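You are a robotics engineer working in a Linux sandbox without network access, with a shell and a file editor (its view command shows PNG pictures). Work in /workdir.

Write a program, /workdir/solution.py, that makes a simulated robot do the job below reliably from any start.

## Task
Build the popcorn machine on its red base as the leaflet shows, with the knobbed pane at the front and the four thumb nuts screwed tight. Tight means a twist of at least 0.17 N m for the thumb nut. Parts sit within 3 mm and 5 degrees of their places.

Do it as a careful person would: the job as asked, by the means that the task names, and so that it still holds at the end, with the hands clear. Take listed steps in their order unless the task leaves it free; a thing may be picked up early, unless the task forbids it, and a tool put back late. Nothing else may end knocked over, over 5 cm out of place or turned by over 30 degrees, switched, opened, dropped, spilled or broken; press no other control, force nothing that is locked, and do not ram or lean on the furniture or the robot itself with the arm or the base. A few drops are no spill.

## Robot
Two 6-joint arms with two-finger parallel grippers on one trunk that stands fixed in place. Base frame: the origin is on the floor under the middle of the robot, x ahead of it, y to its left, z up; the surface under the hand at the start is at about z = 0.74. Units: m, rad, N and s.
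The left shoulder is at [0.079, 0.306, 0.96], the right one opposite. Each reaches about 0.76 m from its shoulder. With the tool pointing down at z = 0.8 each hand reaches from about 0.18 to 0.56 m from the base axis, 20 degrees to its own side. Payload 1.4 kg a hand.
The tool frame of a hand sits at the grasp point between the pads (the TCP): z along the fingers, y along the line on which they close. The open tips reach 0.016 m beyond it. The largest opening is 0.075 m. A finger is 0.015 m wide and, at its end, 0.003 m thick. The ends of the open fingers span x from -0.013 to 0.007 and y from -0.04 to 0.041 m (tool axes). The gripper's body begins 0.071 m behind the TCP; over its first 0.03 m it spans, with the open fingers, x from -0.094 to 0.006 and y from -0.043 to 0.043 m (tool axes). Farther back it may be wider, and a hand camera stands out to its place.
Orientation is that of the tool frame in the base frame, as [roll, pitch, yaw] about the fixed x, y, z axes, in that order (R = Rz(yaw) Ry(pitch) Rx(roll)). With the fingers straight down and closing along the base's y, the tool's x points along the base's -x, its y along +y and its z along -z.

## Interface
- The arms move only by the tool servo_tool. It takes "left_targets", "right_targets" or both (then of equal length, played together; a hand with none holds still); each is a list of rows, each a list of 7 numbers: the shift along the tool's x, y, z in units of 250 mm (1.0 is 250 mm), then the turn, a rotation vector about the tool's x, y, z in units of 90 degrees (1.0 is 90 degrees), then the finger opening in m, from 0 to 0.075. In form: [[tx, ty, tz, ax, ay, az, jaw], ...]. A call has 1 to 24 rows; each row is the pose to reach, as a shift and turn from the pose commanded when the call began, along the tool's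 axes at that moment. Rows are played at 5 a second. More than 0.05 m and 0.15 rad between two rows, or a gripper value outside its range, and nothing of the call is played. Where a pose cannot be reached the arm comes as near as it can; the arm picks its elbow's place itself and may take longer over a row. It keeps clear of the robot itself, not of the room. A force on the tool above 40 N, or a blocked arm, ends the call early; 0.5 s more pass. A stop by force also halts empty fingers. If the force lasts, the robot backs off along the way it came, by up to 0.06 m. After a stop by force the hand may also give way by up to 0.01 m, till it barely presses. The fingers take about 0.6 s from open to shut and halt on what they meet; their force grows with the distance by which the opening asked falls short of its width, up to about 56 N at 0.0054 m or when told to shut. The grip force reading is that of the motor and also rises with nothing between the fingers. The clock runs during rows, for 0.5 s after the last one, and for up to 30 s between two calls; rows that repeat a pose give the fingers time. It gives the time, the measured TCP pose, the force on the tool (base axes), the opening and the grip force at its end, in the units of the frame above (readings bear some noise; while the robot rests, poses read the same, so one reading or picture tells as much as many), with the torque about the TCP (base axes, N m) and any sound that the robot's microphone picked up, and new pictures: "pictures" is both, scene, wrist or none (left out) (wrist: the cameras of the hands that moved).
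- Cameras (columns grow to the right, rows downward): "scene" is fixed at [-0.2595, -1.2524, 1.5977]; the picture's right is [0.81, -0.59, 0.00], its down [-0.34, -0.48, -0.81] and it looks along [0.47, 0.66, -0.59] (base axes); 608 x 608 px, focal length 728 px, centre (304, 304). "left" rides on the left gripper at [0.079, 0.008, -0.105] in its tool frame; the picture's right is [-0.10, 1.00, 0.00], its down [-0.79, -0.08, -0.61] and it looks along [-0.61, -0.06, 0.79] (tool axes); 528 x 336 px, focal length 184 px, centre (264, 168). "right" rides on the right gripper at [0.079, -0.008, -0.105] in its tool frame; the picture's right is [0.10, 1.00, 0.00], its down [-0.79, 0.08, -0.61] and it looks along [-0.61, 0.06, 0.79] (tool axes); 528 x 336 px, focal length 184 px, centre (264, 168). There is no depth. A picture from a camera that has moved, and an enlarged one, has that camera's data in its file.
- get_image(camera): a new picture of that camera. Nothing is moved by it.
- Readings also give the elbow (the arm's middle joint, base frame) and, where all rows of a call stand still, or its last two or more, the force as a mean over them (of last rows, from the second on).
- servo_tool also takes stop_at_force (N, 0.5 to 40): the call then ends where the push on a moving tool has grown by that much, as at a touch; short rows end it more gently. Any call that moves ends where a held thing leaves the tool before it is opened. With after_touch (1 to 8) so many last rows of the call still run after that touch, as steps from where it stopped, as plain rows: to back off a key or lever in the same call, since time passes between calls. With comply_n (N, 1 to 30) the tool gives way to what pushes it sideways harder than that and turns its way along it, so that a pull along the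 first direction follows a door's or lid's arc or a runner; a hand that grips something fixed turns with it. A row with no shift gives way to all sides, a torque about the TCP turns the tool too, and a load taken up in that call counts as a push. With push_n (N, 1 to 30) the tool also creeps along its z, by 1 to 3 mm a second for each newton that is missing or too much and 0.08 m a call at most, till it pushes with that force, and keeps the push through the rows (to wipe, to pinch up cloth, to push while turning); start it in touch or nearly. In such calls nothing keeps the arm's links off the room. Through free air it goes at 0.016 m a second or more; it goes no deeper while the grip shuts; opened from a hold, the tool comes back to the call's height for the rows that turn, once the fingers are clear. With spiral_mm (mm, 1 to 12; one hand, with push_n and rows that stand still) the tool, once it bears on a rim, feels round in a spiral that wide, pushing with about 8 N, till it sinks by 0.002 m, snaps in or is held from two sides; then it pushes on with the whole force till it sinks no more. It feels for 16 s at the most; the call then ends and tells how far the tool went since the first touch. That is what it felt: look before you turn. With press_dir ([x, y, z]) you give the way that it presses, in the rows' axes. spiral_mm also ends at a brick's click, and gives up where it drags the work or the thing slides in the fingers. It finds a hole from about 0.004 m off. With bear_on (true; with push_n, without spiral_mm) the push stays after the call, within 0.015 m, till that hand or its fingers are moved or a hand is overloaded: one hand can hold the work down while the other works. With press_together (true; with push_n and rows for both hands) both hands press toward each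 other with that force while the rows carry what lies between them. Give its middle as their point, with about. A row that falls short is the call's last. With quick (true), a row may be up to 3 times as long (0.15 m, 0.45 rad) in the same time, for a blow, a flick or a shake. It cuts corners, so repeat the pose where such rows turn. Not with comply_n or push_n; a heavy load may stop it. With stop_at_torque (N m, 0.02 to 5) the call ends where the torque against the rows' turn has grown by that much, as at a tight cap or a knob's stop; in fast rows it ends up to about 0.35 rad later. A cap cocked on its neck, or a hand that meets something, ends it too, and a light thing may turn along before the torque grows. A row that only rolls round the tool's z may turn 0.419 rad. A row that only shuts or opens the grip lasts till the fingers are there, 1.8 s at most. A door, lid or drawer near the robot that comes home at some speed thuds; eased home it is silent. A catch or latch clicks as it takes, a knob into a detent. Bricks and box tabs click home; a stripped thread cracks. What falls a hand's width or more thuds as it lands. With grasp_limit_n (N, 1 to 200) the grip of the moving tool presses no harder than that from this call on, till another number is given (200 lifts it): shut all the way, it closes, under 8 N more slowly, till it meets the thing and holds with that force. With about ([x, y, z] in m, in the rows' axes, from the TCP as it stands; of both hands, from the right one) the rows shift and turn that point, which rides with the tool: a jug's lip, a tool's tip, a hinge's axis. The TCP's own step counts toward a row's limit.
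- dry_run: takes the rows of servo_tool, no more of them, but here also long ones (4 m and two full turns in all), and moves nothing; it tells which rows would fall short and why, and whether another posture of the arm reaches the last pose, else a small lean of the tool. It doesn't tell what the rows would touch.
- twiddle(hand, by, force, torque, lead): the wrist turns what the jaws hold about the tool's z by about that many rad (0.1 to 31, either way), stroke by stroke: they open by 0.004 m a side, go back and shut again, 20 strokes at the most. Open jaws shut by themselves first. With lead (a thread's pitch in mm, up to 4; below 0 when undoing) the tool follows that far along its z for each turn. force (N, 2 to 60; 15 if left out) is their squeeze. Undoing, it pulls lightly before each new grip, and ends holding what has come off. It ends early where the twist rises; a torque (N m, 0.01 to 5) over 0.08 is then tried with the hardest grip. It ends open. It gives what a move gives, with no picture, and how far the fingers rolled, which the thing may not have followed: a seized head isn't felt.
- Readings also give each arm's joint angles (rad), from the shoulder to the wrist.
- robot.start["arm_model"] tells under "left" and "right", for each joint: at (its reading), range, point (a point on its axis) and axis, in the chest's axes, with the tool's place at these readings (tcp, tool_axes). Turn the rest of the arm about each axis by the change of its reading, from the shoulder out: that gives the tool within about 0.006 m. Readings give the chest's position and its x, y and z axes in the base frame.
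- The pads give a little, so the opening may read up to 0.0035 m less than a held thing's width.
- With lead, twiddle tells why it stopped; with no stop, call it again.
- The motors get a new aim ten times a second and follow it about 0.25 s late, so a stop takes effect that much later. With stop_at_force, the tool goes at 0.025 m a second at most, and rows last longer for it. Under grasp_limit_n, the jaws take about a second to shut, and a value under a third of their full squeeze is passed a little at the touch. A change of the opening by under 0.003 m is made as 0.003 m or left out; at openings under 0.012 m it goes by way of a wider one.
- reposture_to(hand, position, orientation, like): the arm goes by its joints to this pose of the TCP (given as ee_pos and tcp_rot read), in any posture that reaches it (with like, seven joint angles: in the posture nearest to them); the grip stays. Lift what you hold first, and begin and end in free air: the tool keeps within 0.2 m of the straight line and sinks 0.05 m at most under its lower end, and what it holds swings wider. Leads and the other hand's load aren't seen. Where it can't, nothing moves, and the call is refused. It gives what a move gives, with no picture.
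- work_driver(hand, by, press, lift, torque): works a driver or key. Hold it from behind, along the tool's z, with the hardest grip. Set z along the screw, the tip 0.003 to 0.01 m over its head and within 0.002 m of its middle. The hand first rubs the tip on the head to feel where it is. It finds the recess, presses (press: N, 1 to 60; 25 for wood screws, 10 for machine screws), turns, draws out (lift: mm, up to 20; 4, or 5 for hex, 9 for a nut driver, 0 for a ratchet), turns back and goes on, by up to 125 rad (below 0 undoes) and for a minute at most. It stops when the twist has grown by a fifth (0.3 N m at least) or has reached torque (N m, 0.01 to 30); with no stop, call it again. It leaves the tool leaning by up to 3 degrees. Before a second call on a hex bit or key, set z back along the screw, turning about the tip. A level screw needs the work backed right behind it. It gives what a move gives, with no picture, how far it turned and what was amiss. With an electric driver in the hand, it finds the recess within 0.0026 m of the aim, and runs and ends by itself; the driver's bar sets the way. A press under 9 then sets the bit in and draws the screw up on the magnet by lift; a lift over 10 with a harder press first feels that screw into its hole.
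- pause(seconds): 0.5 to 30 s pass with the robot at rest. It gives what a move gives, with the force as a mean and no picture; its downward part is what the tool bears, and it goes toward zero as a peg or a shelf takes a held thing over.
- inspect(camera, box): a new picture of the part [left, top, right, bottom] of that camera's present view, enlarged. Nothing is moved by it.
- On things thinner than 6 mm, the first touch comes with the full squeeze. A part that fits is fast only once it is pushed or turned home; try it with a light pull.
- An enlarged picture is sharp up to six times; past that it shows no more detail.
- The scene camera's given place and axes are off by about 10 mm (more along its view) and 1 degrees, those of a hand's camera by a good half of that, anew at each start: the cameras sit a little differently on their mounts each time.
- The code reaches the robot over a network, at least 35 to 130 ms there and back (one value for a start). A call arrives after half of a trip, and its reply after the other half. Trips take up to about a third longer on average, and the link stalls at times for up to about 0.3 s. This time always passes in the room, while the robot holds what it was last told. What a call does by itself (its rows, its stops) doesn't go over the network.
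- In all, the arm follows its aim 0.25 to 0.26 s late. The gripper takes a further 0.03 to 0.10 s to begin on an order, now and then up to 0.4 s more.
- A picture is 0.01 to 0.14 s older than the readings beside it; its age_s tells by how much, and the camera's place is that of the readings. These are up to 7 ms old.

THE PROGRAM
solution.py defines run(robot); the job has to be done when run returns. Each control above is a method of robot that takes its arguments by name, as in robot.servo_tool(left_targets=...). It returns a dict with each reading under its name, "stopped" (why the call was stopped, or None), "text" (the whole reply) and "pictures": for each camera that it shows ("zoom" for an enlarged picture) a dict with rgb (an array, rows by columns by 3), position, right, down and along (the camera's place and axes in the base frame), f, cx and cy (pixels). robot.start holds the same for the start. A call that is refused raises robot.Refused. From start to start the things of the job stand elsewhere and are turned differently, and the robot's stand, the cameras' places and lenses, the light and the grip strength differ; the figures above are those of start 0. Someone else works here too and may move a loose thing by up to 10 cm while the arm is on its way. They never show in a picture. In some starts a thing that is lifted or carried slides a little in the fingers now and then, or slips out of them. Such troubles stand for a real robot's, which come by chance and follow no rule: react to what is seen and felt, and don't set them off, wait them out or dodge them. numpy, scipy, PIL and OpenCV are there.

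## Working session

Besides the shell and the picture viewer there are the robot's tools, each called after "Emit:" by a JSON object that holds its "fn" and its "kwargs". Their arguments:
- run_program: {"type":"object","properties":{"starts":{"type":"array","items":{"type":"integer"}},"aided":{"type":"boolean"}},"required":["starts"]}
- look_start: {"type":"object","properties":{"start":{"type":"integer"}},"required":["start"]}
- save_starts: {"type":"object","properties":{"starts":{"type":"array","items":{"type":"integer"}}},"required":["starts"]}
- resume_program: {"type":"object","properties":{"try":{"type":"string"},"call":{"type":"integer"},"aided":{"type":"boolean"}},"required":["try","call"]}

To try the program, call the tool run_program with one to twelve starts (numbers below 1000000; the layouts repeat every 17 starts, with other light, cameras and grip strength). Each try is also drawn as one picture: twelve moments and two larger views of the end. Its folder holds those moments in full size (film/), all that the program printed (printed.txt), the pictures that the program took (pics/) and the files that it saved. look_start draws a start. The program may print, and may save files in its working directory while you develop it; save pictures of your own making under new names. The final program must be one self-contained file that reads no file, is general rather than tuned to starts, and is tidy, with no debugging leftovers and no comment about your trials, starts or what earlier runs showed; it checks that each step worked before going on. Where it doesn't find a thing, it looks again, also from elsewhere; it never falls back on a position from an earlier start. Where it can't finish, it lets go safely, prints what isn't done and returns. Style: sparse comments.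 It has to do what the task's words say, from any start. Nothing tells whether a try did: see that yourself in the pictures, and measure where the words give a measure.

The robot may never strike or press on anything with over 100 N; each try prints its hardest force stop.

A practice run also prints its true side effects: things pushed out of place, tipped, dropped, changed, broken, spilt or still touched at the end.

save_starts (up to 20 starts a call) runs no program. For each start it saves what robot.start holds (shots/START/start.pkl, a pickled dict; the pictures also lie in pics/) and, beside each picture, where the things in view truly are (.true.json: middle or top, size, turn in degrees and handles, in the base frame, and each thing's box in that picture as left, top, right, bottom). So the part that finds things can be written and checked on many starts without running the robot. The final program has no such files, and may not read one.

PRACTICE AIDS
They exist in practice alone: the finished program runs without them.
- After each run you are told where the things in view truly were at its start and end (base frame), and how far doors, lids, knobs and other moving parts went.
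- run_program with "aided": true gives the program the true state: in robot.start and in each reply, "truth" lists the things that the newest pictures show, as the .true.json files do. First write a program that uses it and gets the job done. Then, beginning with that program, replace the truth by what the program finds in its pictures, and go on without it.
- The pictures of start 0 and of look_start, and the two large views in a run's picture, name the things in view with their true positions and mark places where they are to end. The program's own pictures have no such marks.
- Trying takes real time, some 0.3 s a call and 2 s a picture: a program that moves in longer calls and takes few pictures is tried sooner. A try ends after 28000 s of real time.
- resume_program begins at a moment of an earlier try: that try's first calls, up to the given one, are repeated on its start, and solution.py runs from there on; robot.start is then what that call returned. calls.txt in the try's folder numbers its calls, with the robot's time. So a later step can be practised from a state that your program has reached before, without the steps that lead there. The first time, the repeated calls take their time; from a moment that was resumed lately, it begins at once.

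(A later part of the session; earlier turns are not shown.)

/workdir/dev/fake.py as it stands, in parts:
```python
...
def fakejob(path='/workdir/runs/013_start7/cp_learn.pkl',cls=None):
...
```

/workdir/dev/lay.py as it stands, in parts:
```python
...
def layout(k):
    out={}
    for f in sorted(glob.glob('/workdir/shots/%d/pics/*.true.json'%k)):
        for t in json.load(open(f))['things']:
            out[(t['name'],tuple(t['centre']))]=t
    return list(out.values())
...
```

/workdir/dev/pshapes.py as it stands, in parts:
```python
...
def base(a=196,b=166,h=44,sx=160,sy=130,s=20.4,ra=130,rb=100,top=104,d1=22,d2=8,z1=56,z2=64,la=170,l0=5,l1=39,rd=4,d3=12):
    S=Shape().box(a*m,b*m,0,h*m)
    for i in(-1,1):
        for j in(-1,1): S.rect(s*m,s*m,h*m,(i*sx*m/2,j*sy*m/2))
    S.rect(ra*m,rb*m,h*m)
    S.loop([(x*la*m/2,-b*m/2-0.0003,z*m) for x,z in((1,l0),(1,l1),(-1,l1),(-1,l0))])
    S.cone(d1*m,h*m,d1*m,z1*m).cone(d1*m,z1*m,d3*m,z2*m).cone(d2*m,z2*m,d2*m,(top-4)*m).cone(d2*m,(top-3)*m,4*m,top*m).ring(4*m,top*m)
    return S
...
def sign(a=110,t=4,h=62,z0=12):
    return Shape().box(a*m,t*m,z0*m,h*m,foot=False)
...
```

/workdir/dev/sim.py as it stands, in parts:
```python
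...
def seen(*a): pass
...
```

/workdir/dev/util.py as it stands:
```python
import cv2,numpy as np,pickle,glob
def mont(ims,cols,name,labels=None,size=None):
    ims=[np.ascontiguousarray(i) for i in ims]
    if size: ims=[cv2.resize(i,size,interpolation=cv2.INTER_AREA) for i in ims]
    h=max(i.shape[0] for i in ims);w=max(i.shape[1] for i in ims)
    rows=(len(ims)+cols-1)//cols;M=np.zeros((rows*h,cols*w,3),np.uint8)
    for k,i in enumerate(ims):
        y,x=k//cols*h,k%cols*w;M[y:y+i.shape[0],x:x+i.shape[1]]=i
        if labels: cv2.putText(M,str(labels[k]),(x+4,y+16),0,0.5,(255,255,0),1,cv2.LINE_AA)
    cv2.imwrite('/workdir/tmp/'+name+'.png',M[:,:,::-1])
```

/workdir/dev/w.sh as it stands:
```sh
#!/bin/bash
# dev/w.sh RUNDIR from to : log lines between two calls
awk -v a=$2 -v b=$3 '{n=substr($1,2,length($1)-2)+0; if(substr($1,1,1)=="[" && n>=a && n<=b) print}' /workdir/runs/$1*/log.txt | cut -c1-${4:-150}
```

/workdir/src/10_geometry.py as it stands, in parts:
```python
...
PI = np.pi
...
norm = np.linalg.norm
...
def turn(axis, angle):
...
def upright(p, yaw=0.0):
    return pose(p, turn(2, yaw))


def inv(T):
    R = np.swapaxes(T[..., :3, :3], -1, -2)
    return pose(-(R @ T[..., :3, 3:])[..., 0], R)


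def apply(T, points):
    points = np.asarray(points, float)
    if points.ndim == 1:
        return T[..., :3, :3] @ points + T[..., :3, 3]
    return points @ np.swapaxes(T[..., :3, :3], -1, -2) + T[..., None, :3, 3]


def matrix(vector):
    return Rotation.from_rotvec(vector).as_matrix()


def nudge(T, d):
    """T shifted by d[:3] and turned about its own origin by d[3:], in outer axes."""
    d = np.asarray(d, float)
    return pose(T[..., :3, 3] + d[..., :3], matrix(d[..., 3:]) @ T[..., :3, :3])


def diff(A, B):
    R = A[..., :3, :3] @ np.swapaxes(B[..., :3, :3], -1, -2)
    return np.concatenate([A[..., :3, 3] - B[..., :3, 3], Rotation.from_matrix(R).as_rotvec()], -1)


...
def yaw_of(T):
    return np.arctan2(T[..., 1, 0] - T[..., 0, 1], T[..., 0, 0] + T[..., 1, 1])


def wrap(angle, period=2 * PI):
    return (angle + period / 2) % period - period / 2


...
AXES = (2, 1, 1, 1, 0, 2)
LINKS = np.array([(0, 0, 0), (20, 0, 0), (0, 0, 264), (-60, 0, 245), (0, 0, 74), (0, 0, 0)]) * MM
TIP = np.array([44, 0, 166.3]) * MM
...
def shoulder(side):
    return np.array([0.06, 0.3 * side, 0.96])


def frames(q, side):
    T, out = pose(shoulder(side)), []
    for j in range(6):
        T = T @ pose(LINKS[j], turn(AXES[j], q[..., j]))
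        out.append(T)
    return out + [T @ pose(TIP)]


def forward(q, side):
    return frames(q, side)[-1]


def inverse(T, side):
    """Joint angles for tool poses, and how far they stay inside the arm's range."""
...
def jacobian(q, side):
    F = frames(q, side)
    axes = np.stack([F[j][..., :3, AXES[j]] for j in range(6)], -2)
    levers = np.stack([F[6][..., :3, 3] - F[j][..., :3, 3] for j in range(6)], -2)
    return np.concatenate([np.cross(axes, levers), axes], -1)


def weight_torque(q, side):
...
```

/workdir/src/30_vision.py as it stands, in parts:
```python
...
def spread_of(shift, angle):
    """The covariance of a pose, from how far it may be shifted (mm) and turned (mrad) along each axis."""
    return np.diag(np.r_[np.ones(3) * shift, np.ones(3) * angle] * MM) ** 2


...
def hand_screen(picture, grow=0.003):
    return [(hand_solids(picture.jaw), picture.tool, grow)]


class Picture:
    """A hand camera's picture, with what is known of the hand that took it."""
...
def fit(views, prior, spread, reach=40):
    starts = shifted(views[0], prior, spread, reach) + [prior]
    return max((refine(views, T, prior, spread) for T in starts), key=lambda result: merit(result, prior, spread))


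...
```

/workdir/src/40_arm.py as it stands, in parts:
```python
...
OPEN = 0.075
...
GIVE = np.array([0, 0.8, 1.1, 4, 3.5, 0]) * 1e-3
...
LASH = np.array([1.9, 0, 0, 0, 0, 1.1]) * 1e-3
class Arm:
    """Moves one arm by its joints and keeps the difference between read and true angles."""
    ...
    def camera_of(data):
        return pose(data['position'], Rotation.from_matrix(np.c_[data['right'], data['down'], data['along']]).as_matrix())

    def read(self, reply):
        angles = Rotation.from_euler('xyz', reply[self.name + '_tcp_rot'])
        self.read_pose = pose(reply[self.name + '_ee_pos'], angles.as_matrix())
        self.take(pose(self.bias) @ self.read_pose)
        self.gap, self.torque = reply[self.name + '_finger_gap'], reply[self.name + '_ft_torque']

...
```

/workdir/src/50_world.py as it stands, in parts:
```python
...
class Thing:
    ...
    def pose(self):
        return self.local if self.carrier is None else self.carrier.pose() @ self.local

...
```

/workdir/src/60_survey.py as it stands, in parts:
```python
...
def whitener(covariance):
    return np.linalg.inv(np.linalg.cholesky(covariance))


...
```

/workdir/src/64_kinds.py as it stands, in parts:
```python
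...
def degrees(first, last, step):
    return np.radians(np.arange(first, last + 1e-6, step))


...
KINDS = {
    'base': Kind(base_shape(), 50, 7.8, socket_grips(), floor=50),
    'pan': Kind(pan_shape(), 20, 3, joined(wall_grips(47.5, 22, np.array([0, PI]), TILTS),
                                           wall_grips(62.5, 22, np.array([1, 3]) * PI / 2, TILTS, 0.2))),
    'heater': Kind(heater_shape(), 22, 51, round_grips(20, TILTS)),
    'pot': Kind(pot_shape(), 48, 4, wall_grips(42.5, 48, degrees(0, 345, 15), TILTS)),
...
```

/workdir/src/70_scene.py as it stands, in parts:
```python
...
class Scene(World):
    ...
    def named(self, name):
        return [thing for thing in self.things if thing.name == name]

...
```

```bash
cd /workdir && dev/w.sh 032_start9 1356 1392 150 | grep -v "CHECK\|settle\|nut/" | sed 's/   fit [0-9]*_//; s/array//g' | cut -c1-100 | awk '/base\/r 0.00/{next}{print}' | head -60; dev/w.sh 032_start9 1392 1490 100 | grep "stroke\|!" | tail -4 | cut -c1-80;  dev/w.sh 032_start9 1392 1490 100 | grep "wring" | tail -4
```

```text
[1357] gap nut 23.8
[1362] view left 0.31 0.95 0.0 0.0
[1368] 562 base/r 0.45 1.00 [-4.9 -2.8 -0.3  0.1 -0.2  0.3]
[1368] 564 roof/r 0.41 0.98 [ 3.4  4.5 -0.8  5.3  4.9  5.3]
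[1368] 565 frame/r 0.00 0.00 [ 0.4 -0.5 -1.5 -1.8 -0.9  1.2]
[1370] 566 base/l 0.47 1.00 [ 4.9  4.9  1.3  1.3 -1.5 -0. ]
[1370] 568 roof/l 0.44 0.81 [ 0.3 -0.8  1.2 -3.2  5.1  7.5]
[1370] 569 frame/l 0.51 0.82 [  5.    4.2  -0.6   2.1   9.3 -11.1]
[1370]    sight [-4.9 -1.9  1.5 -1.5  6.8  3. ] [-0.2  0.4 -0.4  0.   2.8 -0.1] [  0.5   5.5   3.4  
[1370]    leans [([-5.4,  1.4]), ([-5.4,  1.4])]
[1370] hover [ 0.9 -1.3 -2.6  1.6  4.1  0. ]
[1373] 570 base/r 0.52 1.00 [-0.4 -2.2  0.7  0.1 -0.1 -0.1]
[1373] 572 roof/r 0.43 0.97 [ 4.7  4.6 -2.3  1.7  4.  -0. ]
[1373] 573 frame/r 0.00 0.50 [-3.1  3.4 -3.1 -9.8  3.4 -3.4]
[1375] 574 base/l 0.54 0.50 [ 8.8  2.7 -2.9  6.7 -0.5 -0.7]
[1375] 576 roof/l 0.00 0.84 [-1.4  0.2  3.4  9.3  3.5  5.1]
[1375] 577 frame/l 0.00 0.95 [ -4.8  -1.   -0.5   4.3 -21.2  -2.5]
[1375]    sight [-0.1 -0.9 -1.1 -0.2 -3.7  1.4] [ 0.3 -0.2  0.3  3.9 -2.8 -0.6] [ 7.8  3.1 -1.9  1.2
[1375]    leans [([-5.4,  1.4]), ([-5.4,  1.4])]
[1375] hover [-1.5 -0.3  2.  -2.4  2.9  0. ]
[1378] 578 base/r 0.47 1.00 [-0.5 -0.7  0.1  0.1  0.  -0.3]
[1378] 580 roof/r 0.70 0.96 [ 1.7  1.5 -2.3  3.5 -0.  -4.2]
[1378] 581 frame/r 0.39 0.88 [ 1.9  0.3  1.3  3.7 -4.2  3.5]
[1380] 582 base/l 0.46 0.50 [-0.  -5.2 -2.9  1.   0.1  1.4]
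[1380] 584 roof/l 0.44 0.87 [ 1.2  0.1  0.9 10.9  2.9  4. ]
[1380] 585 frame/l 0.60 0.66 [-0.1  5.1  1.1  2.3  2.1  3.7]
[1380]    sight [-1.4  1.3 -0.2  5.7 -2.6  0.4] [-0.   0.4 -0.2  6.1 -2.8  1.4] [ 3.1 -5.4  0.   4.2
[1380]    leans [([-8.9,  2.6]), ([-8.9,  2.6])]
[1380] hover [ 1.1 -0.7  1.1  4.7  5.4 -0. ]
[1387] 586 base/r 0.47 1.00 [-2.7  1.4  2.4 -2.9  2.6 -4.3]
[1387] 588 roof/r 0.67 0.99 [ 2.8 -1.9 -3.2  5.9  1.1 -0. ]
[1387] 589 frame/r 0.00 0.50 [-0.   2.1 -0.6  5.6 -4.  -4.7]
[1389] 590 base/l 0.50 0.50 [ 3.  -8.8 -3.8  1.9  0.1  2.9]
[1389] 592 roof/l 0.46 0.88 [  0.2   3.2   2.5  -3.5 -10.9  19.5]
[1389] 593 frame/l 0.00 0.50 [-2.6  3.2  0.4 -8.8 -3.7  1.2]
[1389]    sight [-1.7  2.4  0.4  1.5 -1.2  0.5] [ 0.1  0.6  0.9 17.6 -2.2 -0.2] [ 3.2 -6.4 -0.5 -4.5
[1389]    leans [([-8.9,  2.6]), ([-8.9,  2.6])]
[1389]   PROBE [-1.   2.4  8.6] [-8.9  2.6 -0.7]
[1446]   stroke 9 24 0.12 24.1 [  2.5  -4.3  -1.7 -23.1  -7.2   3.9]
[1454]   stroke 10 24 0.1 24.4 [  2.   -3.4  -0.6 -20.7 -10.7   6.1]
[1462]   ! servo_tool {'stopped': 'stopped in row 17 (right hand): the torque gr
[1462]   stroke 11 24 -0.08 23.8 [   4.7   -0.3   -1.9  -14.9   -2.5 1061.6]
[1485]    wring 321 270 0.4 [2.2 0.3 1.1] 23.5
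[1486]    wring 331 286 0.3 [2.3 0.3 0.9] 23.5
[1487]    wring 344 291 0.4 [2.3 1.1 1. ] 23.5
[1488]    wring 357 299 0.49 [2.4 1.1 1. ] 23.5
```

```bash
cd /workdir && cat dev/m.py; python dev/m.py 032s9 562 564 566 568 569 585
```

```text
import sys,glob,cv2
sys.path.insert(0,'/workdir/dev')
from util import mont
ims=[];labels=[]
for k in sys.argv[1:]:
    if 's' in k or k[0]=='0': run=glob.glob('/workdir/runs/%s*'%k.replace('s','_start'))[0];continue
    one=k.endswith('a') or k.endswith('b');f=sorted(glob.glob(run+'/fits/*_%s.jpg'%k.rstrip('ab')))[0];im=cv2.imread(f)[...,::-1]
    for i in (['ab'.index(k[-1])] if one else range(im.shape[1]//528)): ims.append(im[:,528*i:528*i+528]);labels.append(f.split('/')[-1][:-4])
mont(ims,3,'x',labels)
```

View /workdir/tmp/x.png

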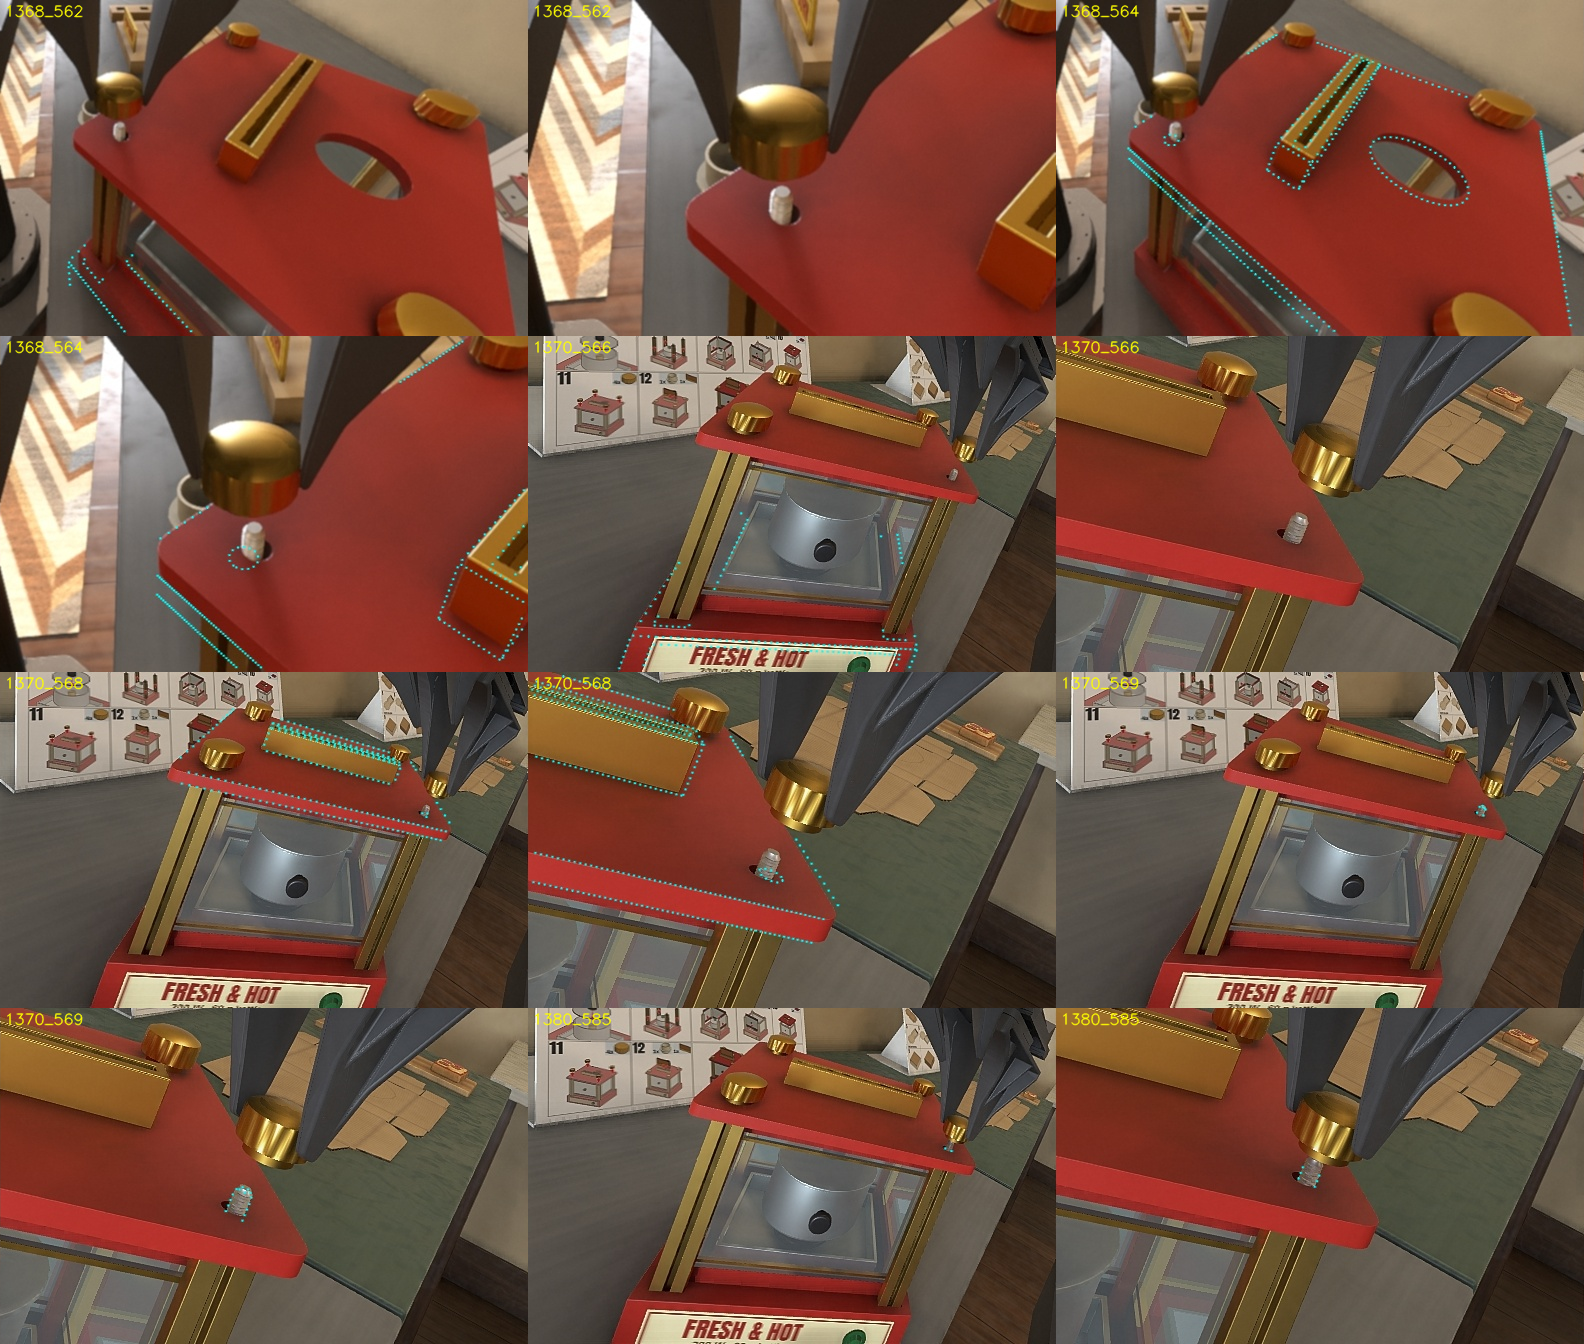

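```bash
cd /workdir && cat > dev/t47.py <<'E'
exec(open('/workdir/dev/fake.py').read())
np.set_printoptions(precision=1,suppress=True,linewidth=200)
for s in sys.argv[2:]:
    print(s)
    for k in ['drag',8,12,13,14,15,16,17,18,19]:
        try: j=fakejob('/workdir/runs/%s_start%s/cp_%s.pkl'%(sys.argv[1],s,k))
        except OSError: continue
        B=j.base.pose();r=j.named('roof')[0]
        print('  ',k,apply(B,(0,-.003,0))*1000,round(np.degrees(yaw_of(B)),1),diff(r.local,r.goal)*1000 if r.fitted else '','sag',j.right.sag*1000)
E
python dev/t47.py 032 9 13 | cut -c1-150; grep "  ! " runs/032_start9/log.txt | cut -c1-110
```

```text
9
   drag [ 408.9 -330.7  785.9] -138.0  sag [ 0.  0.  0.  0. -0.  0.]
   8 [ 408.9 -331.   786.4] -138.1  sag [-0. -0. -0.  0. -0. -0.]
   12 [ 413.7 -329.7  786.1] -138.4  sag [ 0. -0. -0. -0. -0.  0.]
   13 [ 410.2 -332.5  786.1] -138.3 [0.6 0.3 0.  0.  0.  0. ] sag [ 0. -0. -0. -0.  0.  0.]
   14 [ 410.6 -330.1  786.5] -138.2 [-0.7  2.8  0.2  0.7  4.7  4.4] sag [-10.   -7.4  13.2 -15.2 -30.7 -50. ]
   15 [ 408.9 -328.8  786.8] -138.3 [-1.2  4.5  1.  -3.7  0.5 -4.1] sag [  4.6  -2.5  -0.7  -7.7 -18.2 -50. ]
   16 [ 408.1 -333.   786. ] -138.2 [ 0.   2.2  0.3  1.7  2.3 -3.2] sag [  2.5  -3.2   0.2  -2.4  -3.  -30.1]
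   17 [ 403.1 -334.9  785.9] -138.1 [-7.3  3.5  1.1 -6.   1.8 -7.8] sag [-0. -0. -0.  0.  0. -0.]
   18 [ 408.5 -330.4  784.4] -138.1 [-1.5  3.6  1.5 -4.  -3.5 -9.3] sag [ 0. -0. -0. -0.  0. -0.]
   19 [ 406.3 -329.8  786.6] -138.2 [-2.4  3.9  1.5 -3.3 -1.8 -8.8] sag [ 0. -0.  0. -0. -0.  0.]
13
   drag [ 395.4 -342.1  786. ] 38.8  sag [-0.  0.  0.  0.  0.  0.]
   8 [ 395.3 -342.3  786.1] 38.8  sag [-0. -0. -0. -0. -0. -0.]
   12 [ 396.1 -343.6  785.5] 38.6  sag [-0. -0.  0. -0. -0. -0.]
   13 [ 396.4 -344.   787.1] 38.7 [-1.2  0.3  0.   0.   0.   0. ] sag [-0. -0. -0. -0. -0. -0.]
   14 [ 396.5 -340.5  787.5] 38.7 [ 1.  -2.7 -0.3 -1.  -2.1  2.4] sag [ -4.8 -10.7   9.2  -2.1  -3.  -50. ]
   15 [ 397.2 -343.6  788.3] 38.7 [ 2.1 -0.4 -0.3  1.7 -1.   1.2] sag [  9.7  -3.1  -9.2   3.1  -0.4 -12.3]
   16 [ 394.4 -342.9  788.6] 38.9 [ 0.1 -2.5 -0.5 -2.8  1.1 -2.5] sag [  5.9   2.7  -0.5  -1.5  -2.3 -15.2]
   17 [ 397.1 -341.3  788.9] 38.9 [-0.8 -0.2 -0.8 -1.2  1.2 -4.8] sag [-4.6 -1.2  0.6  2.1  1.2 -1.1]
   18 [ 402.7 -350.5  787. ] 38.4 [ 0.9  9.3  0.  -0.9  4.4  3.6] sag [-0. -0. -0.  0.  0.  0.]
   19 [ 398.9 -344.2  786.4] 38.2 [ 2.3  2.4  0.3 -7.4  4.7 10.6] sag [-0. -0.  0. -0. -0.  0.]
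[1018]   ! servo_tool {'stopped': 'stopped in row 5 (right hand): the torque grew by the amount asked; the com
[1034]   ! servo_tool {'stopped': 'stopped in row 3 (right hand): the torque grew by the amount asked; the com
[1167]   ! servo_tool {'stopped': 'stopped in row 10 (right hand): the torque grew by the amount asked; the co
[1303]   ! servo_tool {'stopped': 'stopped in row 15 (right hand): the torque grew by the amount asked; the co
[1462]   ! servo_tool {'stopped': 'stopped in row 17 (right hand): the torque grew by the amount asked; the co
[1521]   ! servo_tool {'stopped': 'stopped in row 4 (right hand): the held thing left the tool; the commanded 
[1538]   ! servo_tool {'stopped': 'stopped in row 4 (right hand): the held thing left the tool; the commanded 
[1555]   ! servo_tool {'stopped': 'stopped in row 4 (right hand): the held thing left the tool; the commanded 
[1574]   ! servo_tool {'stopped': 'stopped in row 4 (right hand): the held thing left the tool; the commanded 
[1591]   ! servo_tool {'stopped': 'stopped in row 4 (right hand): the held thing left the tool; the commanded 
[1608]   ! servo_tool {'stopped': 'stopped in row 4 (right hand): the held thing left the tool; the commanded 
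```

```bash
cd /workdir && cat > dev/t48.py <<'E'
exec(open('/workdir/dev/fake.py').read())
import re
np.set_printoptions(precision=1,suppress=True,linewidth=200)
for d in sorted(glob.glob('runs/03[12]_start*')):
    k=int(d.split('start')[-1]);j=fakejob('/workdir/'+d+'/cp_learn.pkl');B=j.base.pose()
    t=[t for t in layout(k%17) if 'machine base' in t['name']][0]
    print(d[5:],(apply(B,(0,-.003,0))-t['centre'])[:2]*1000,round(np.degrees(wrap(yaw_of(B)-np.radians(t['yaw']))),1),'L',j.left.offset*1000,'R',j.right.offset*1000)
E
python dev/t48.py; cat src/60_survey.py
```

```text
031_start17 [ 5.7 -3.9] -0.8 L [-11.8   0.4  -5.6 -31.  -28.4 -51.6] R [  3.9  -0.1 -10.9 -20.4  28.8 -28.5]
031_start18 [0.5 2.3] 0.6 L [  6.   -3.2  -0.1  10.5 -14.2  -7.2] R [ 19.   -8.7   2.1 -19.4  31.9 -28. ]
031_start19 [-1.4  2.6] 0.1 L [  0.6   2.2  -2.5   8.7 -18.6  46.8] R [-10.3  -4.2  -4.6   4.5 -18.1  44.3]
031_start20 [-4.6 -5.8] -0.9 L [ -9.    5.8  -0.5   3.6 -20.5 -23.4] R [ -9.7  -5.    5.1  21.5   9.7 -29.8]
031_start21 [-12.1  -5. ] -0.4 L [ -9.5   1.3  -0.1  31.9 -11.6  -2.6] R [ -9.4  -4.4   9.5  50.7   0.7 -44.4]
031_start22 [ 3.7 20.2] 2.8 L [ 31.1   5.8 -10.3  48.6 -24.9 100.6] R [ 31.5  -7.4  -6.  -38.9 -14.2  24.9]
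032_start10 [-1.4 -5.7] -0.3 L [ 9.2 -1.9 -3.8 -6.1 36.6 13.4] R [-1.6 -4.4  0.1 12.7 46.2 26.6]
032_start11 [-11.4 -10.6] -1.3 L [-14.7  -5.   -7.9  22.8  10.  -27. ] R [-36.1   1.4  -5.3  75.2 -15.8  -1.4]
032_start13 [2.9 1.3] -0.3 L [ 1.5 -1.9 -2.1 -7.6 -9.9 21.8] R [-21.2  -8.9   6.  -12.  -40.5  23.6]
032_start6 [3.6 0. ] -0.0 L [  0.8  -0.4  -9.3   3.2 -14.8 -50.7] R [ -0.   -8.1  -2.9 -12.6  12.4   8.5]
032_start8 [-5.7 -1.4] -0.8 L [-0.4  3.8 -4.  22.4 -6.3  4.4] R [ -6.9  -5.2   6.2  12.5 -10.7 -28.5]
032_start9 [14.6 26.9] 3.4 L [76.2 -0.9  5.5 70.1  0.6 29.6] R [ 49.2  -0.6 -12.2 -86.5 -16.2  13.6]
# ---------------------------------------------------------------- calibration

def whitener(covariance):
    return np.linalg.inv(np.linalg.cholesky(covariance))


def find_mount(pictures):
    """The camera's place on the hand, from pictures of the shut and the open fingers."""
    for picture in pictures:
        picture.T = picture.arm.given_mount
    views = [(finger_edges(picture.jaw), picture, ()) for picture in pictures]
    T, score = fit(views, np.eye(4), spread_of(7, 12), 70)[:2]
    return inv(T) @ pictures[0].T, score


def solve_arms(arms, mounts, sightings, base, table):
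    """Joint errors and camera mounts that make all sightings of the base agree; gives its pose and the misfits."""
    terms = []
    for picture, T, information in sightings:
        J = jacobian(picture.q, picture.arm.side)
        J[:, :3] += np.cross(J[:, 3:], T[:3, 3] - picture.tool[:3, 3])
        covariance = 1.5 * np.linalg.inv(information + np.eye(6) * 1e4) + J.T @ J * 0.001 ** 2 + np.eye(6) * 0.0001 ** 2
        terms.append((inv(picture.T) @ T, whitener(covariance)))
    seen, weights = map(np.array, zip(*terms))
    q = np.array([picture.q for picture, _, _ in sightings])
    owner = np.array([arms.index(picture.arm) for picture, _, _ in sightings])
    level = upright((*base[:2, 3], table + BASE_TOP), yaw_of(base))

    def misfits(x):
        out = np.zeros((len(q), 6))
        for k, (arm, (offset, mount, give)) in enumerate(zip(arms, x[6:].reshape(-1, 3, 6))):
            arm.offset, arm.mount, arm.give = offset, nudge(arm.given_mount, mount), GIVE + give
            mine = owner == k
            if mine.any():
                out[mine] = diff(arm.pose(q[mine]) @ arm.mount @ seen[mine], nudge(level, x[:6]))
        return (weights @ out[..., None])[..., 0]

    def residuals(x):
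        out = misfits(x)
        out = [(out / np.sqrt(1 + (out ** 2).sum(1, keepdims=True) / 40)).ravel(), x / spread]
        for arm in arms:
            if arm in mounts:
                out.append(diff(inv(arm.mount @ inv(mounts[arm])), np.eye(4)) / ([0.0006, 0.0003, 0.0008] + [0.005, 0.004, 0.006]))
        return np.concatenate(out)

    spread = np.r_[0.1, 0.1, 0.002, 3e-4, 3e-4, 0.5, ([0.03] * 6 + [0.006] * 3 + [0.01] * 3 + list(GIVE * 0.5 + 1e-5)) * len(arms)]
    x = least_squares(residuals, np.zeros(len(spread)), x_scale=spread, max_nfev=30).x
    return nudge(level, x[:6]), norm(misfits(x), axis=1)
```

```bash
cd /workdir; ls runs/032_start9/pics | sed -n '1,6p;40,46p'; ls runs/032_start9/pics | wc -l; cat runs/032_start9/pics/$(ls runs/032_start9/pics | grep json | sed -n 20p); echo; sed -n 95,150p src/10_geometry.py; sed -n 1,36p src/30_vision.py; cat dev/load.py; python -c "
import json;d=json.load(open('/workdir/shots/9/pics/000_scene.true.json'));print([t for t in (d if isinstance(d,list) else d['things']) if 'base' in t['name']])"
```

```text
000_left.json
000_left.png
000_right.json
000_right.png
000_scene.json
000_scene.png
037_zoom.png
038_zoom.json
038_zoom.png
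040_zoom.json
040_zoom.png
041_zoom.json
041_zoom.png
1110
{"position": [0.2624, -0.3293, 1.1569], "right": [0.009, 0.9992, -0.0405], "down": [0.4652, 0.0317, 0.8846], "along": [0.8852, -0.0268, -0.4645], "f": 367.5, "cx": 485.8, "cy": 336.0, "age_s": 0.082}

def yaw_of(T):
    return np.arctan2(T[..., 1, 0] - T[..., 0, 1], T[..., 0, 0] + T[..., 1, 1])


def wrap(angle, period=2 * PI):
    return (angle + period / 2) % period - period / 2


def unit(v):
    return v / np.maximum(norm(v, axis=-1, keepdims=True), 1e-12)


def grid(*axes):
    return np.array(list(itertools.product(*axes)), float).T


def tool(p, heading=0.0, pitch=0.0, roll=0.0):
    """Tool pose: fingers down, then pitched towards the heading and rolled."""
    return pose(p, turn(2, heading) @ turn(1, PI - np.asarray(pitch)) @ turn(2, roll))


# ---------------------------------------------------------------- kinematics

AXES = (2, 1, 1, 1, 0, 2)
LINKS = np.array([(0, 0, 0), (20, 0, 0), (0, 0, 264), (-60, 0, 245), (0, 0, 74), (0, 0, 0)]) * MM
TIP = np.array([44, 0, 166.3]) * MM
LOW = np.array([-2.583, -1.536, 0.035, -1.536, -1.536, -2.059])
HIGH = np.array([2.583, 2.059, 3.054, 1.536, 1.536, 2.059])
MASSES = ((1, 1.3, (0, 0, .13)), (2, 1.0, (-.05, 0, .13)), (3, .45, (0, 0, .05)), (5, 1.0, (0, 0, .08)))


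def shoulder(side):
    return np.array([0.06, 0.3 * side, 0.96])


def frames(q, side):
    T, out = pose(shoulder(side)), []
    for j in range(6):
        T = T @ pose(LINKS[j], turn(AXES[j], q[..., j]))
        out.append(T)
    return out + [T @ pose(TIP)]


def forward(q, side):
    return frames(q, side)[-1]


def inverse(T, side):
    """Joint angles for tool poses, and how far they stay inside the arm's range."""
    wrist = apply(T, -TIP) - shoulder(side)
    q1 = np.arctan2(wrist[..., 1], wrist[..., 0])
    M = turn(2, -q1) @ T[..., :3, :3]
    q5 = -np.arcsin(np.clip(M[..., 1, 2], -1, 1))
    q6 = np.arctan2(M[..., 1, 0], M[..., 1, 1])
    pitch = np.arctan2(M[..., 0, 2], M[..., 2, 2]) % (2 * PI)
# ---------------------------------------------------------------- pictures

def spread_of(shift, angle):
    """The covariance of a pose, from how far it may be shifted (mm) and turned (mrad) along each axis."""
    return np.diag(np.r_[np.ones(3) * shift, np.ones(3) * angle] * MM) ** 2


def unhidden(points, eye, screens):
    seen = np.ones(len(points), bool)
    for shape, T, grow in screens:
        back = inv(T)
        seen[seen] = ~shape.hides(apply(back, points[seen]), apply(back, eye), grow)
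    return seen


def hand_screen(picture, grow=0.003):
    return [(hand_solids(picture.jaw), picture.tool, grow)]


class Picture:
    """A hand camera's picture, with what is known of the hand that took it."""

    def __init__(self, data, arm):
        self.rgb, self.f, self.arm = data['rgb'], data['f'], arm
        self.centre = np.array([data['cx'], data['cy']]) - 0.5
        self.size = np.array(self.rgb.shape[1::-1])
        self.q, self.jaw = arm.q.copy(), arm.gap
        self.smooth = cv2.GaussianBlur(self.rgb.astype(np.float32), (0, 0), 0.7)
        self.place()

    def place(self):
        self.tool = self.arm.pose(self.q)
        self.T = self.tool @ self.arm.mount

    def project(self, points):
        local = apply(inv(self.T), points)
import glob,sys,pickle
sys.path.insert(0,'/workdir/dev')
for _f in sorted(glob.glob('/workdir/src/*.py')): exec(compile(open(_f).read(),_f,'exec'))
np.set_printoptions(precision=3,suppress=True,linewidth=200)
from util import mont
import inspect as _insp
def defaults(f): return {k:v.default for k,v in _insp.signature(f).parameters.items() if v.default is not _insp._empty and not isinstance(v.default,bool)}
def draw(views,T,z=1,gamma=1):
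    shape,pic,screens=views
    im=cv2.resize(np.uint8((pic.rgb/255.)**gamma*255),None,fx=z,fy=z,interpolation=cv2.INTER_CUBIC)
    for u,v in edge_points(shape,T,pic,screens,5)[1]: cv2.circle(im,(int(((u+.5)*z-.5)*16),int(((v+.5)*z-.5)*16)),9,(0,255,255),-1,cv2.LINE_AA,4)
    return im
def fitdims(make,par,obs,R=(8,5,3,3),free=None,sd=3.):
    """obs: [T, [(kwargs,picture,screens)], spread]"""
    par=dict(par);keys=free or list(par);T0=[o[0].copy() for o in obs];n=len(keys)
    for reach in R:
        B=[];cache={}
        for m,(T,views,spread) in enumerate(obs):
            for kw,p,sc in views:
                key=str(kw)
                if key not in cache: cache[key]=[make(**kw,**par)]+[make(**kw,**{**par,k:par[k]+.1}) for k in keys]
                sh,*alt=cache[key];pts,px,nr=edge_points(sh,T,p,sc,3)
                if not len(pts): continue
                eye=apply(inv(T),p.T[:3,3]);S=sh.segments(eye);L=apply(inv(T),pts);D=S[:,1]-S[:,0]
                t=np.clip(((L[:,None]-S[:,0])*D).sum(2)/((D*D).sum(1)+1e-18),0,1);i=norm(S[:,0]+t[...,None]*D-L[:,None],axis=2).argmin(1);t=t[np.arange(len(i)),i][:,None]
                J=np.zeros((len(pts),n+6*len(obs)));J[:,n+6*m:n+6*m+6]=edge_jacobian(p,T,pts,nr)
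                for k,a in enumerate(alt):
                    A=a.segments(eye)[i];J[:,k]=((p.project(apply(T,A[:,0]+t*(A[:,1]-A[:,0])))-px)*nr).sum(1)/.1
                B.append((J,*edge_candidates(p,px,nr,reach+2)))
        J,C,Q=map(np.concatenate,zip(*B));d=np.zeros(J.shape[1])
        P=np.diag(np.concatenate([[sd]*n]+[o[2] for o in obs])**-2.);e=np.concatenate([[0]*n]+[diff(a,o[0]) for a,o in zip(T0,obs)])
        for sig in np.geomspace(reach/2,max(reach/6,.6),10):
            r,w=soft_match(C-(J@d)[:,None],Q,sig);H=J.T@(J*w[:,None])+P;d+=np.linalg.solve(H,J.T@(w*r)+P@(e-d))
        for k,key in enumerate(keys): par[key]+=d[k]
        for m,o in enumerate(obs): o[0]=nudge(o[0],d[n+6*m:n+6*m+6])
    s=np.sqrt(np.diag(np.linalg.inv(H)))
    print(', '.join('%s=%.2f(%.2f)'%(k,par[k],x) for k,x in zip(keys,s)))
    return par
[{'name': 'popcorn machine base', 'centre': [0.46, -0.162, 0.792], 'size': [0.196, 0.172, 0.104], 'yaw': -87.0, 'tilt': 0, 'foot_top_z': [0.74, 0.844], 'box': [231, 250, 342, 344]}]
```

```bash
cd /workdir && cat > dev/t49.py <<'E'
exec(open('/workdir/dev/fake.py').read())
import json,re
from PIL import Image
out={}
for d in sorted(glob.glob('runs/03[12]_start*')):
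    k=int(d.split('start')[-1]);j=fakejob('/workdir/'+d+'/cp_learn.pkl');B=j.base.pose();shape=KINDS['base'].shape
    n=pickle.load(open(d+'/cp_learn.pkl','rb'))[0]
    npics=sum(1 for l in open(d+'/calls.txt').read().split('\n')[:n] if 'inspect' in l or 'get_image' in l)
    files=sorted(glob.glob(d+'/pics/*_zoom.json'))[:npics];S=[];fingers={'left':[],'right':[]};prev={}
    for f in files:
        data=json.load(open(f));C=Arm.camera_of(data)
        arm=min((j.left,j.right),key=lambda a:norm(forward(inverse(C@inv(a.given_mount),a.side)[0],a.side)-C@inv(a.given_mount))+norm(C[:3,3]-shoulder(a.side))*1e-3+(inverse(C@inv(a.given_mount),a.side)[1]<0))
        lens=j.left.robot.start['pictures'][arm.name];data['rgb']=np.array(Image.open(f[:-4]+'png').convert('RGB'))
        arm.q=inverse(C@inv(arm.given_mount),arm.side)[0];arm.gap=OPEN
        arm.q=arm.q-LASH*np.sign(arm.q-prev.get(arm.name,arm.q))*(f in files[-20:]);prev[arm.name]=arm.q
        if f not in files[-20:]: continue
        arm=j.left if f in files[-20:-10] else j.right
        p=Picture(data,arm);T,score,info,_=fit([(shape,p,hand_screen(p))],B,spread_of(3,10),15)
        if score>.5: S.append((arm.side,p.q,inv(p.T)@T,info,p.tool,T))
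    t=[t for t in layout(k%17) if 'machine base' in t['name']][0]
    truth=upright((*t['centre'][:2],.79),np.radians(t['yaw']))@pose((0,.003,0))
    out[d[5:]]=dict(S=S,truth=truth,B=B,arms={a.side:(a.given_mount,a.mount,a.offset,a.give) for a in(j.left,j.right)});print(d,len(S),end='; ')
pickle.dump(out,open('tmp/cal.pkl','wb'))
E
python dev/t49.py
```

```text
runs/031_start17 15; runs/031_start18 16; runs/031_start19 17; runs/031_start20 18; runs/031_start21 19; runs/031_start22 18; runs/032_start10 18; runs/032_start11 16; runs/032_start13 0; runs/032_start6 18; runs/032_start8 16; runs/032_start9 18; 
```

```bash
cd /workdir && cat > dev/t50.py <<'E'
exec(open('/workdir/dev/load.py').read())
np.set_printoptions(precision=0,suppress=True,linewidth=200)
D=pickle.load(open('tmp/cal.pkl','rb'))
def fk(q,side,P):
    q=q+P['off']+(GIVE+P['give'])*weight_torque(q,side)
    T=pose(shoulder(side)+P['sh'])
    for j in range(6):
        T=T@pose(LINKS[j]+(P['l4'] if j==4 else 0)+(P['l3'] if j==3 else 0),turn(AXES[j],q[...,j]))
    return T@pose(TIP)@pose(P['tool'][:3],matrix(P['tool'][3:]))
SP=dict(off=[.04]*6,give=GIVE*.5+1e-5,mount=[.0006,.0003,.0008,.005,.004,.006],sh=[.03]*3,l4=[.03]*3,l3=[.03]*3,tool=[.02]*3+[.05]*3)
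def solve(d,use,SP=SP,bs=(.0005,.0005,.001,3e-4,3e-4,.005)):
    S=d['S'];side=np.array([s[0] for s in S]);q=np.array([s[1] for s in S]);seen=np.array([s[2] for s in S]);W=[]
    for sd,qq,_,info,tl,T in S:
        J=jacobian(qq,sd);J[:,:3]+=np.cross(J[:,3:],T[:3,3]-tl[:3,3])
        W.append(whitener(1.5*np.linalg.inv(info+np.eye(6)*1e4)+J.T@J*.001**2+np.eye(6)*.0001**2))
    W=np.array(W);spread=np.r_[bs,np.concatenate([SP[k] for k in use]*2)]
    def unpack(x):
        out=[];i=6
        for a in range(2):
            P={k:np.zeros(len(v)) for k,v in SP.items()}
            for k in use: P[k]=x[i:i+len(SP[k])];i+=len(SP[k])
            out.append(P)
        return out
    def res(x):
        o=np.zeros((len(q),6))
        for sd,P in zip((1,-1),unpack(x)):
            m=side==sd;o[m]=diff(fk(q[m],sd,P)@d['arms'][sd][1]@pose(P['mount'][:3],matrix(P['mount'][3:]))@seen[m],nudge(d['truth'],x[:6]))
        o=(W@o[...,None])[...,0]
        return np.r_[(o/np.sqrt(1+(o**2).sum(1,keepdims=True)/40)).ravel(),x/spread]
    r=least_squares(res,np.zeros(len(spread)),x_scale=spread,max_nfev=30);return 2*r.cost,unpack(r.x),r.x[:6]
if __name__=='__main__':
  B=['off','give','mount']
  for n,d in D.items():
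    if not d['S']: continue
    R={e:solve(d,B+e.split()) for e in('','sh','l4','l3','tool')}
    print(n,len(d['S'])*6,{e:round(r[0]) for e,r in R.items()})
    if n[-2:] in('t9','22','11'):
        for e,r in R.items(): print('    ',e,[(P['off']*1000,P[e]*1000 if e else '') for P in r[1]])
E
python dev/t50.py | sed 's/array//g'
```

```text
031_start17 90 {'': 63, 'sh': 24, 'l4': 49, 'l3': 49, 'tool': 35}
031_start18 96 {'': 30, 'sh': 24, 'l4': 29, 'l3': 28, 'tool': 26}
031_start19 102 {'': 57, 'sh': 50, 'l4': 45, 'l3': 49, 'tool': 54}
031_start20 108 {'': 90, 'sh': 44, 'l4': 82, 'l3': 83, 'tool': 61}
031_start21 114 {'': 177, 'sh': 36, 'l4': 143, 'l3': 128, 'tool': 114}
031_start22 108 {'': 158, 'sh': 32, 'l4': 110, 'l3': 103, 'tool': 101}
      [(([  6.,  46., -74.,  66., -24., 113.]), ''), (([ -2., -43.,  33., -44., -13.,  32.]), '')]
     sh [(([ -9.,  10.,  -1.,  38., -23., 107.]), ([13., -0.,  5.])), (([-16.,  -9.,  -3., -41., -14.,  26.]), ([-12.,   2.,   2.]))]
     l4 [(([  7.,  -2.,   0.,  49., -22., 116.]), ([-13.,   0.,   2.])), (([ -7.,   8., -23., -39., -12.,  28.]), ([13.,  2., -4.]))]
     l3 [(([  7.,   7.,  18.,  22., -21., 116.]), ([-11.,   1.,   9.])), (([ -6., -12., -19., -22., -12.,  30.]), ([ 7.,  2., -7.]))]
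     tool [(([  5.,  37., -75.,  75., -24.,  44.]), ([-1.,  3.,  7.,  1.,  3., 68.])), (([ -3., -35.,  41., -56., -14.,  12.]), ([ 1.,  2., -8.,  3., -3., 18.]))]
032_start10 108 {'': 48, 'sh': 27, 'l4': 38, 'l3': 37, 'tool': 35}
032_start11 96 {'': 143, 'sh': 38, 'l4': 104, 'l3': 100, 'tool': 100}
      [(([  9.,  -2.,  -8.,  20.,  10., -24.]), ''), (([-19.,  45., -48.,  72., -12.,  -3.]), '')]
     sh [(([  5.,  -1.,  -8.,  19.,   9., -28.]), ([2., 2., 1.])), (([-11.,   2., -18.,  86., -16.,   2.]), ([16., -0., -4.]))]
     l4 [(([ 10.,  -8.,  -3.,  22.,  10., -23.]), ([-1., -0.,  1.])), (([-21., -34.,  27.,  78., -14.,  -6.]), ([-21.,   1.,   7.]))]
     l3 [(([ 10.,  -5.,   7.,   8.,  10., -24.]), ([-3.,  0.,  0.])), (([-21.,  16.,  24.,  30., -14.,  -7.]), ([-14.,   0.,   6.]))]
     tool [(([10., -0., -8., 19., 10., -9.]), ([  0.,  -0.,  -1.,   1.,   1., -13.])), (([-21.,  29., -49.,  82., -13.,  -1.]), ([-0., -1., 10., -0.,  4., -2.]))]
032_start6 108 {'': 39, 'sh': 25, 'l4': 37, 'l3': 36, 'tool': 27}
032_start8 96 {'': 52, 'sh': 32, 'l4': 40, 'l3': 42, 'tool': 42}
032_start9 108 {'': 322, 'sh': 60, 'l4': 262, 'l3': 248, 'tool': 205}
      [(([ 32.,  31., -45.,  85.,   3.,  38.]), ''), (([  5., -68.,  46., -70.,  -9.,  21.]), '')]
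     sh [(([20., 10.,  1., 65.,  1., 29.]), ([10., -2.,  5.])), (([-12.,  -1.,  -1., -98., -16.,  14.]), ([-24.,  -2.,   4.]))]
     l4 [(([35., -5.,  6., 76.,  2., 38.]), ([-11.,  -2.,   1.])), (([  4.,  36., -66., -74.,  -9.,  19.]), ([32.,  0., -8.]))]
     l3 [(([35.,  9., 30., 36.,  1., 39.]), ([-15.,  -2.,   4.])), (([  3., -14., -43., -46.,  -9.,  18.]), ([ 12.,   1., -18.]))]
     tool [(([ 33.,  24., -46.,  90.,   2.,  15.]), ([-1.,  1.,  6., -2.,  3., 23.])), (([   6.,  -55.,  111., -152.,  -18.,   10.]), ([ -0.,   1., -24.,   6.,  -1.,  15.]))]
```

```bash
cd /workdir && cat > dev/t51.py <<'E'
__name__='x';exec(open('/workdir/dev/t50.py').read())
rows=[];offs=[]
for n,d in D.items():
    if not d['S']: continue
    c,Ps,b=solve(d,['off','give','mount','sh']);st=pickle.load(open('runs/%s/cp_learn.pkl'%n,'rb'))[4]
    for sd,P,name in zip((1,-1),Ps,('left','right')):
        T=pose(st[name+'_ee_pos'],Rotation.from_euler('xyz',st[name+'_tcp_rot']).as_matrix());q=inverse(T,sd)[0]
        e=(forward(q+P['off'],sd)-forward(q,sd))[:3,3]+P['sh'];rows.append(np.r_[P['sh'],e]);offs.append(np.r_[P['off'],P['give']])
        if n[:3]=='032': print(n[4:],name[0],P['sh']*1000,e*1000,P['off']*1000)
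np.set_printoptions(precision=1)
print(np.mean(rows,0)*1000,np.std(rows,0)*1000);print(np.mean(offs,0)*1000,np.std(offs,0)*1000)
X=np.array(offs)[:,:6];Y=np.array(rows)[:,:3];A=np.linalg.lstsq(np.c_[X,np.ones(len(X))],Y,rcond=None)[0];print((A.T*1000).round(),(Y-np.c_[X,np.ones(len(X))]@A).std(0)*1000)
E
python dev/t51.py; grep -n "error(\|arm_balls(\|forward(\|inverse(\|shoulder(\|jacobian(" src/[2-8]*.py | grep -v edge_jac | cut -c1-190
```

```text
start10 l [-3.  4.  5.] [1. 1. 4.] [ 16.   8.  -4. -14.  37.  15.]
start10 r [ 1.  5. -1.] [ 3. -2.  2.] [  0.  -4. -11.  21.  45.  24.]
start11 l [2. 2. 1.] [ 0. -1.  3.] [  5.  -1.  -8.  19.   9. -28.]
start11 r [16. -0. -4.] [ 1. -8.  3.] [-11.   2. -18.  86. -16.   2.]
start6 l [-4.  1.  1.] [-3.  1.  4.] [ -0.   3. -13.   4. -14. -49.]
start6 r [-4. -1.  3.] [1. 0. 3.] [  1.  -6.   3. -21.  12.  11.]
start8 l [-2. -4.  3.] [-7. -0.  3.] [15.  9. -6. 20. -6.  6.]
start8 r [ 6. -2.  2.] [ 2. -2.  2.] [ -3.  -2.   5.  10. -15. -36.]
start9 l [10. -2.  5.] [-7. -3.  6.] [20. 10.  1. 65.  1. 29.]
start9 r [-24.  -2.   4.] [-1.  2.  1.] [-12.  -1.  -1. -98. -16.  14.]
[-0.1  0.3  2.9 -0.7  0.3  3.2] [9.2 2.7 2.4 3.8 3.8 0.9]
[ 1.   1.1 -0.8  4.2 -1.6 -0.3 -0.  -0.1  0.  -0.   0.2  0. ] [ 9.9  5.6  7.6 38.9 20.4 37.5  0.   0.1  0.   0.5  0.4  0. ]
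[[-353.  420.  344.  230.  112.   -5.   -1.]
 [-238.  214.   13.    8.  137.  -26.    0.]
 [  47.  185.  228.  -26.   -0.   11.    3.]] [1.8 1.4 0.6]
src/40_arm.py:36:        self.q = inverse(T, self.side)[0]
src/40_arm.py:41:    def error(self, q):
src/40_arm.py:46:        return forward(q + self.error(q), self.side)
src/40_arm.py:50:        q, room = inverse(T, self.side)
src/40_arm.py:51:        q = q - self.error(q)
src/40_arm.py:84:        T, s = forward(q, self.side), -self.side
src/40_arm.py:95:        T = forward(np.linspace(first, last, 7), self.side)
src/40_arm.py:107:            steps = diff(inv(forward(self.aim, self.side)) @ forward(batch, self.side), np.eye(4))
src/40_arm.py:135:        J = jacobian(q, self.side)
src/40_arm.py:136:        return J[..., :3] + np.cross(J[..., 3:], (forward(q, self.side)[..., :3, :3] @ at)[..., None, :])
src/50_world.py:35:def arm_balls(q, side, jaw):
src/50_world.py:54:        true = q + arm.error(q)
src/50_world.py:55:        centres, radii = arm_balls(true, arm.side, jaw)
src/50_world.py:58:            points = apply(forward(true, arm.side) @ load[1], load[0].shape.hull)
src/50_world.py:73:        theirs, sizes = arm_balls(q + other.error(q), other.side, other.gap)
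src/60_survey.py:20:        J = jacobian(picture.q, picture.arm.side)
src/70_scene.py:10:    return np.arctan2(*(point - shoulder(arm.side))[1::-1])
src/70_scene.py:26:        q = inverse(tool(shoulder(arm.side) + (0.12, 0.2 * arm.side, 0.1), 1.03 * arm.side, 0.5), arm.side)[0]
src/70_scene.py:37:                p = shoulder(arm.side) * (1, 1, 0) + turn(2, heading) @ (r, 0, z)
src/70_scene.py:39:                q, room = inverse(T, arm.side)
src/74_handling.py:107:            balls = arm_balls(q[some] + arm.error(q[some]), arm.side, arm.jaw)
src/76_moving.py:90:                balls = [[arm_balls(q + arm.error(q), arm.side, kind.opening) for q in run] for arm, run in zip(arms, angles)]
src/76_moving.py:149:        offset = T[..., :2, 3] - shoulder(-1)[:2]
src/76_moving.py:163:                    points = np.r_[points, np.linspace(shoulder(-1), wrist, 20)[:, :2]]
src/80_job.py:87:        arms = sorted((self.left, self.right), key=lambda arm: norm(place - shoulder(arm.side)))
src/80_job.py:134:        sockets = sorted(SOCKETS, key=lambda at: -norm(apply(self.base.pose(), np.r_[at, 0] * MM) - shoulder(-1)))
```

```bash
cd /workdir && cat > dev/t52.py <<'E'
exec(open('/workdir/dev/load.py').read())
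np.set_printoptions(precision=1)
for n in ('032_start9','032_start11','032_start6'):
    st=pickle.load(open('runs/%s/cp_learn.pkl'%n,'rb'))[4]
    for sd,name in((1,'left'),(-1,'right')):
        T=pose(st[name+'_ee_pos'],Rotation.from_euler('xyz',st[name+'_tcp_rot']).as_matrix());q=inverse(T,sd)[0];s=-sd
        like=np.array([s*q[0],q[1],0,q[2],q[3],s*q[4]+PI/2,s*q[5]]);m=st['arm_model'][name]
        js=m['joints'] if 'joints' in m else m
        print(n,name,(np.array(st[name+'_joint angles'])-like)*1000,(np.array(st[name+'_elbow'])-frames(q,sd)[2][:3,3])*1000,js[0]['point'],st['chest position'])
E
python dev/t52.py
```

```text
Traceback (most recent call last):
  File "/workdir/dev/t52.py", line 9, in <module>
    print(n,name,(np.array(st[name+'_joint angles'])-like)*1000,(np.array(st[name+'_elbow'])-frames(q,sd)[2][:3,3])*1000,js[0]['point'],st['chest position'])
                                                                                                                         ~~^^^
KeyError: 0
```

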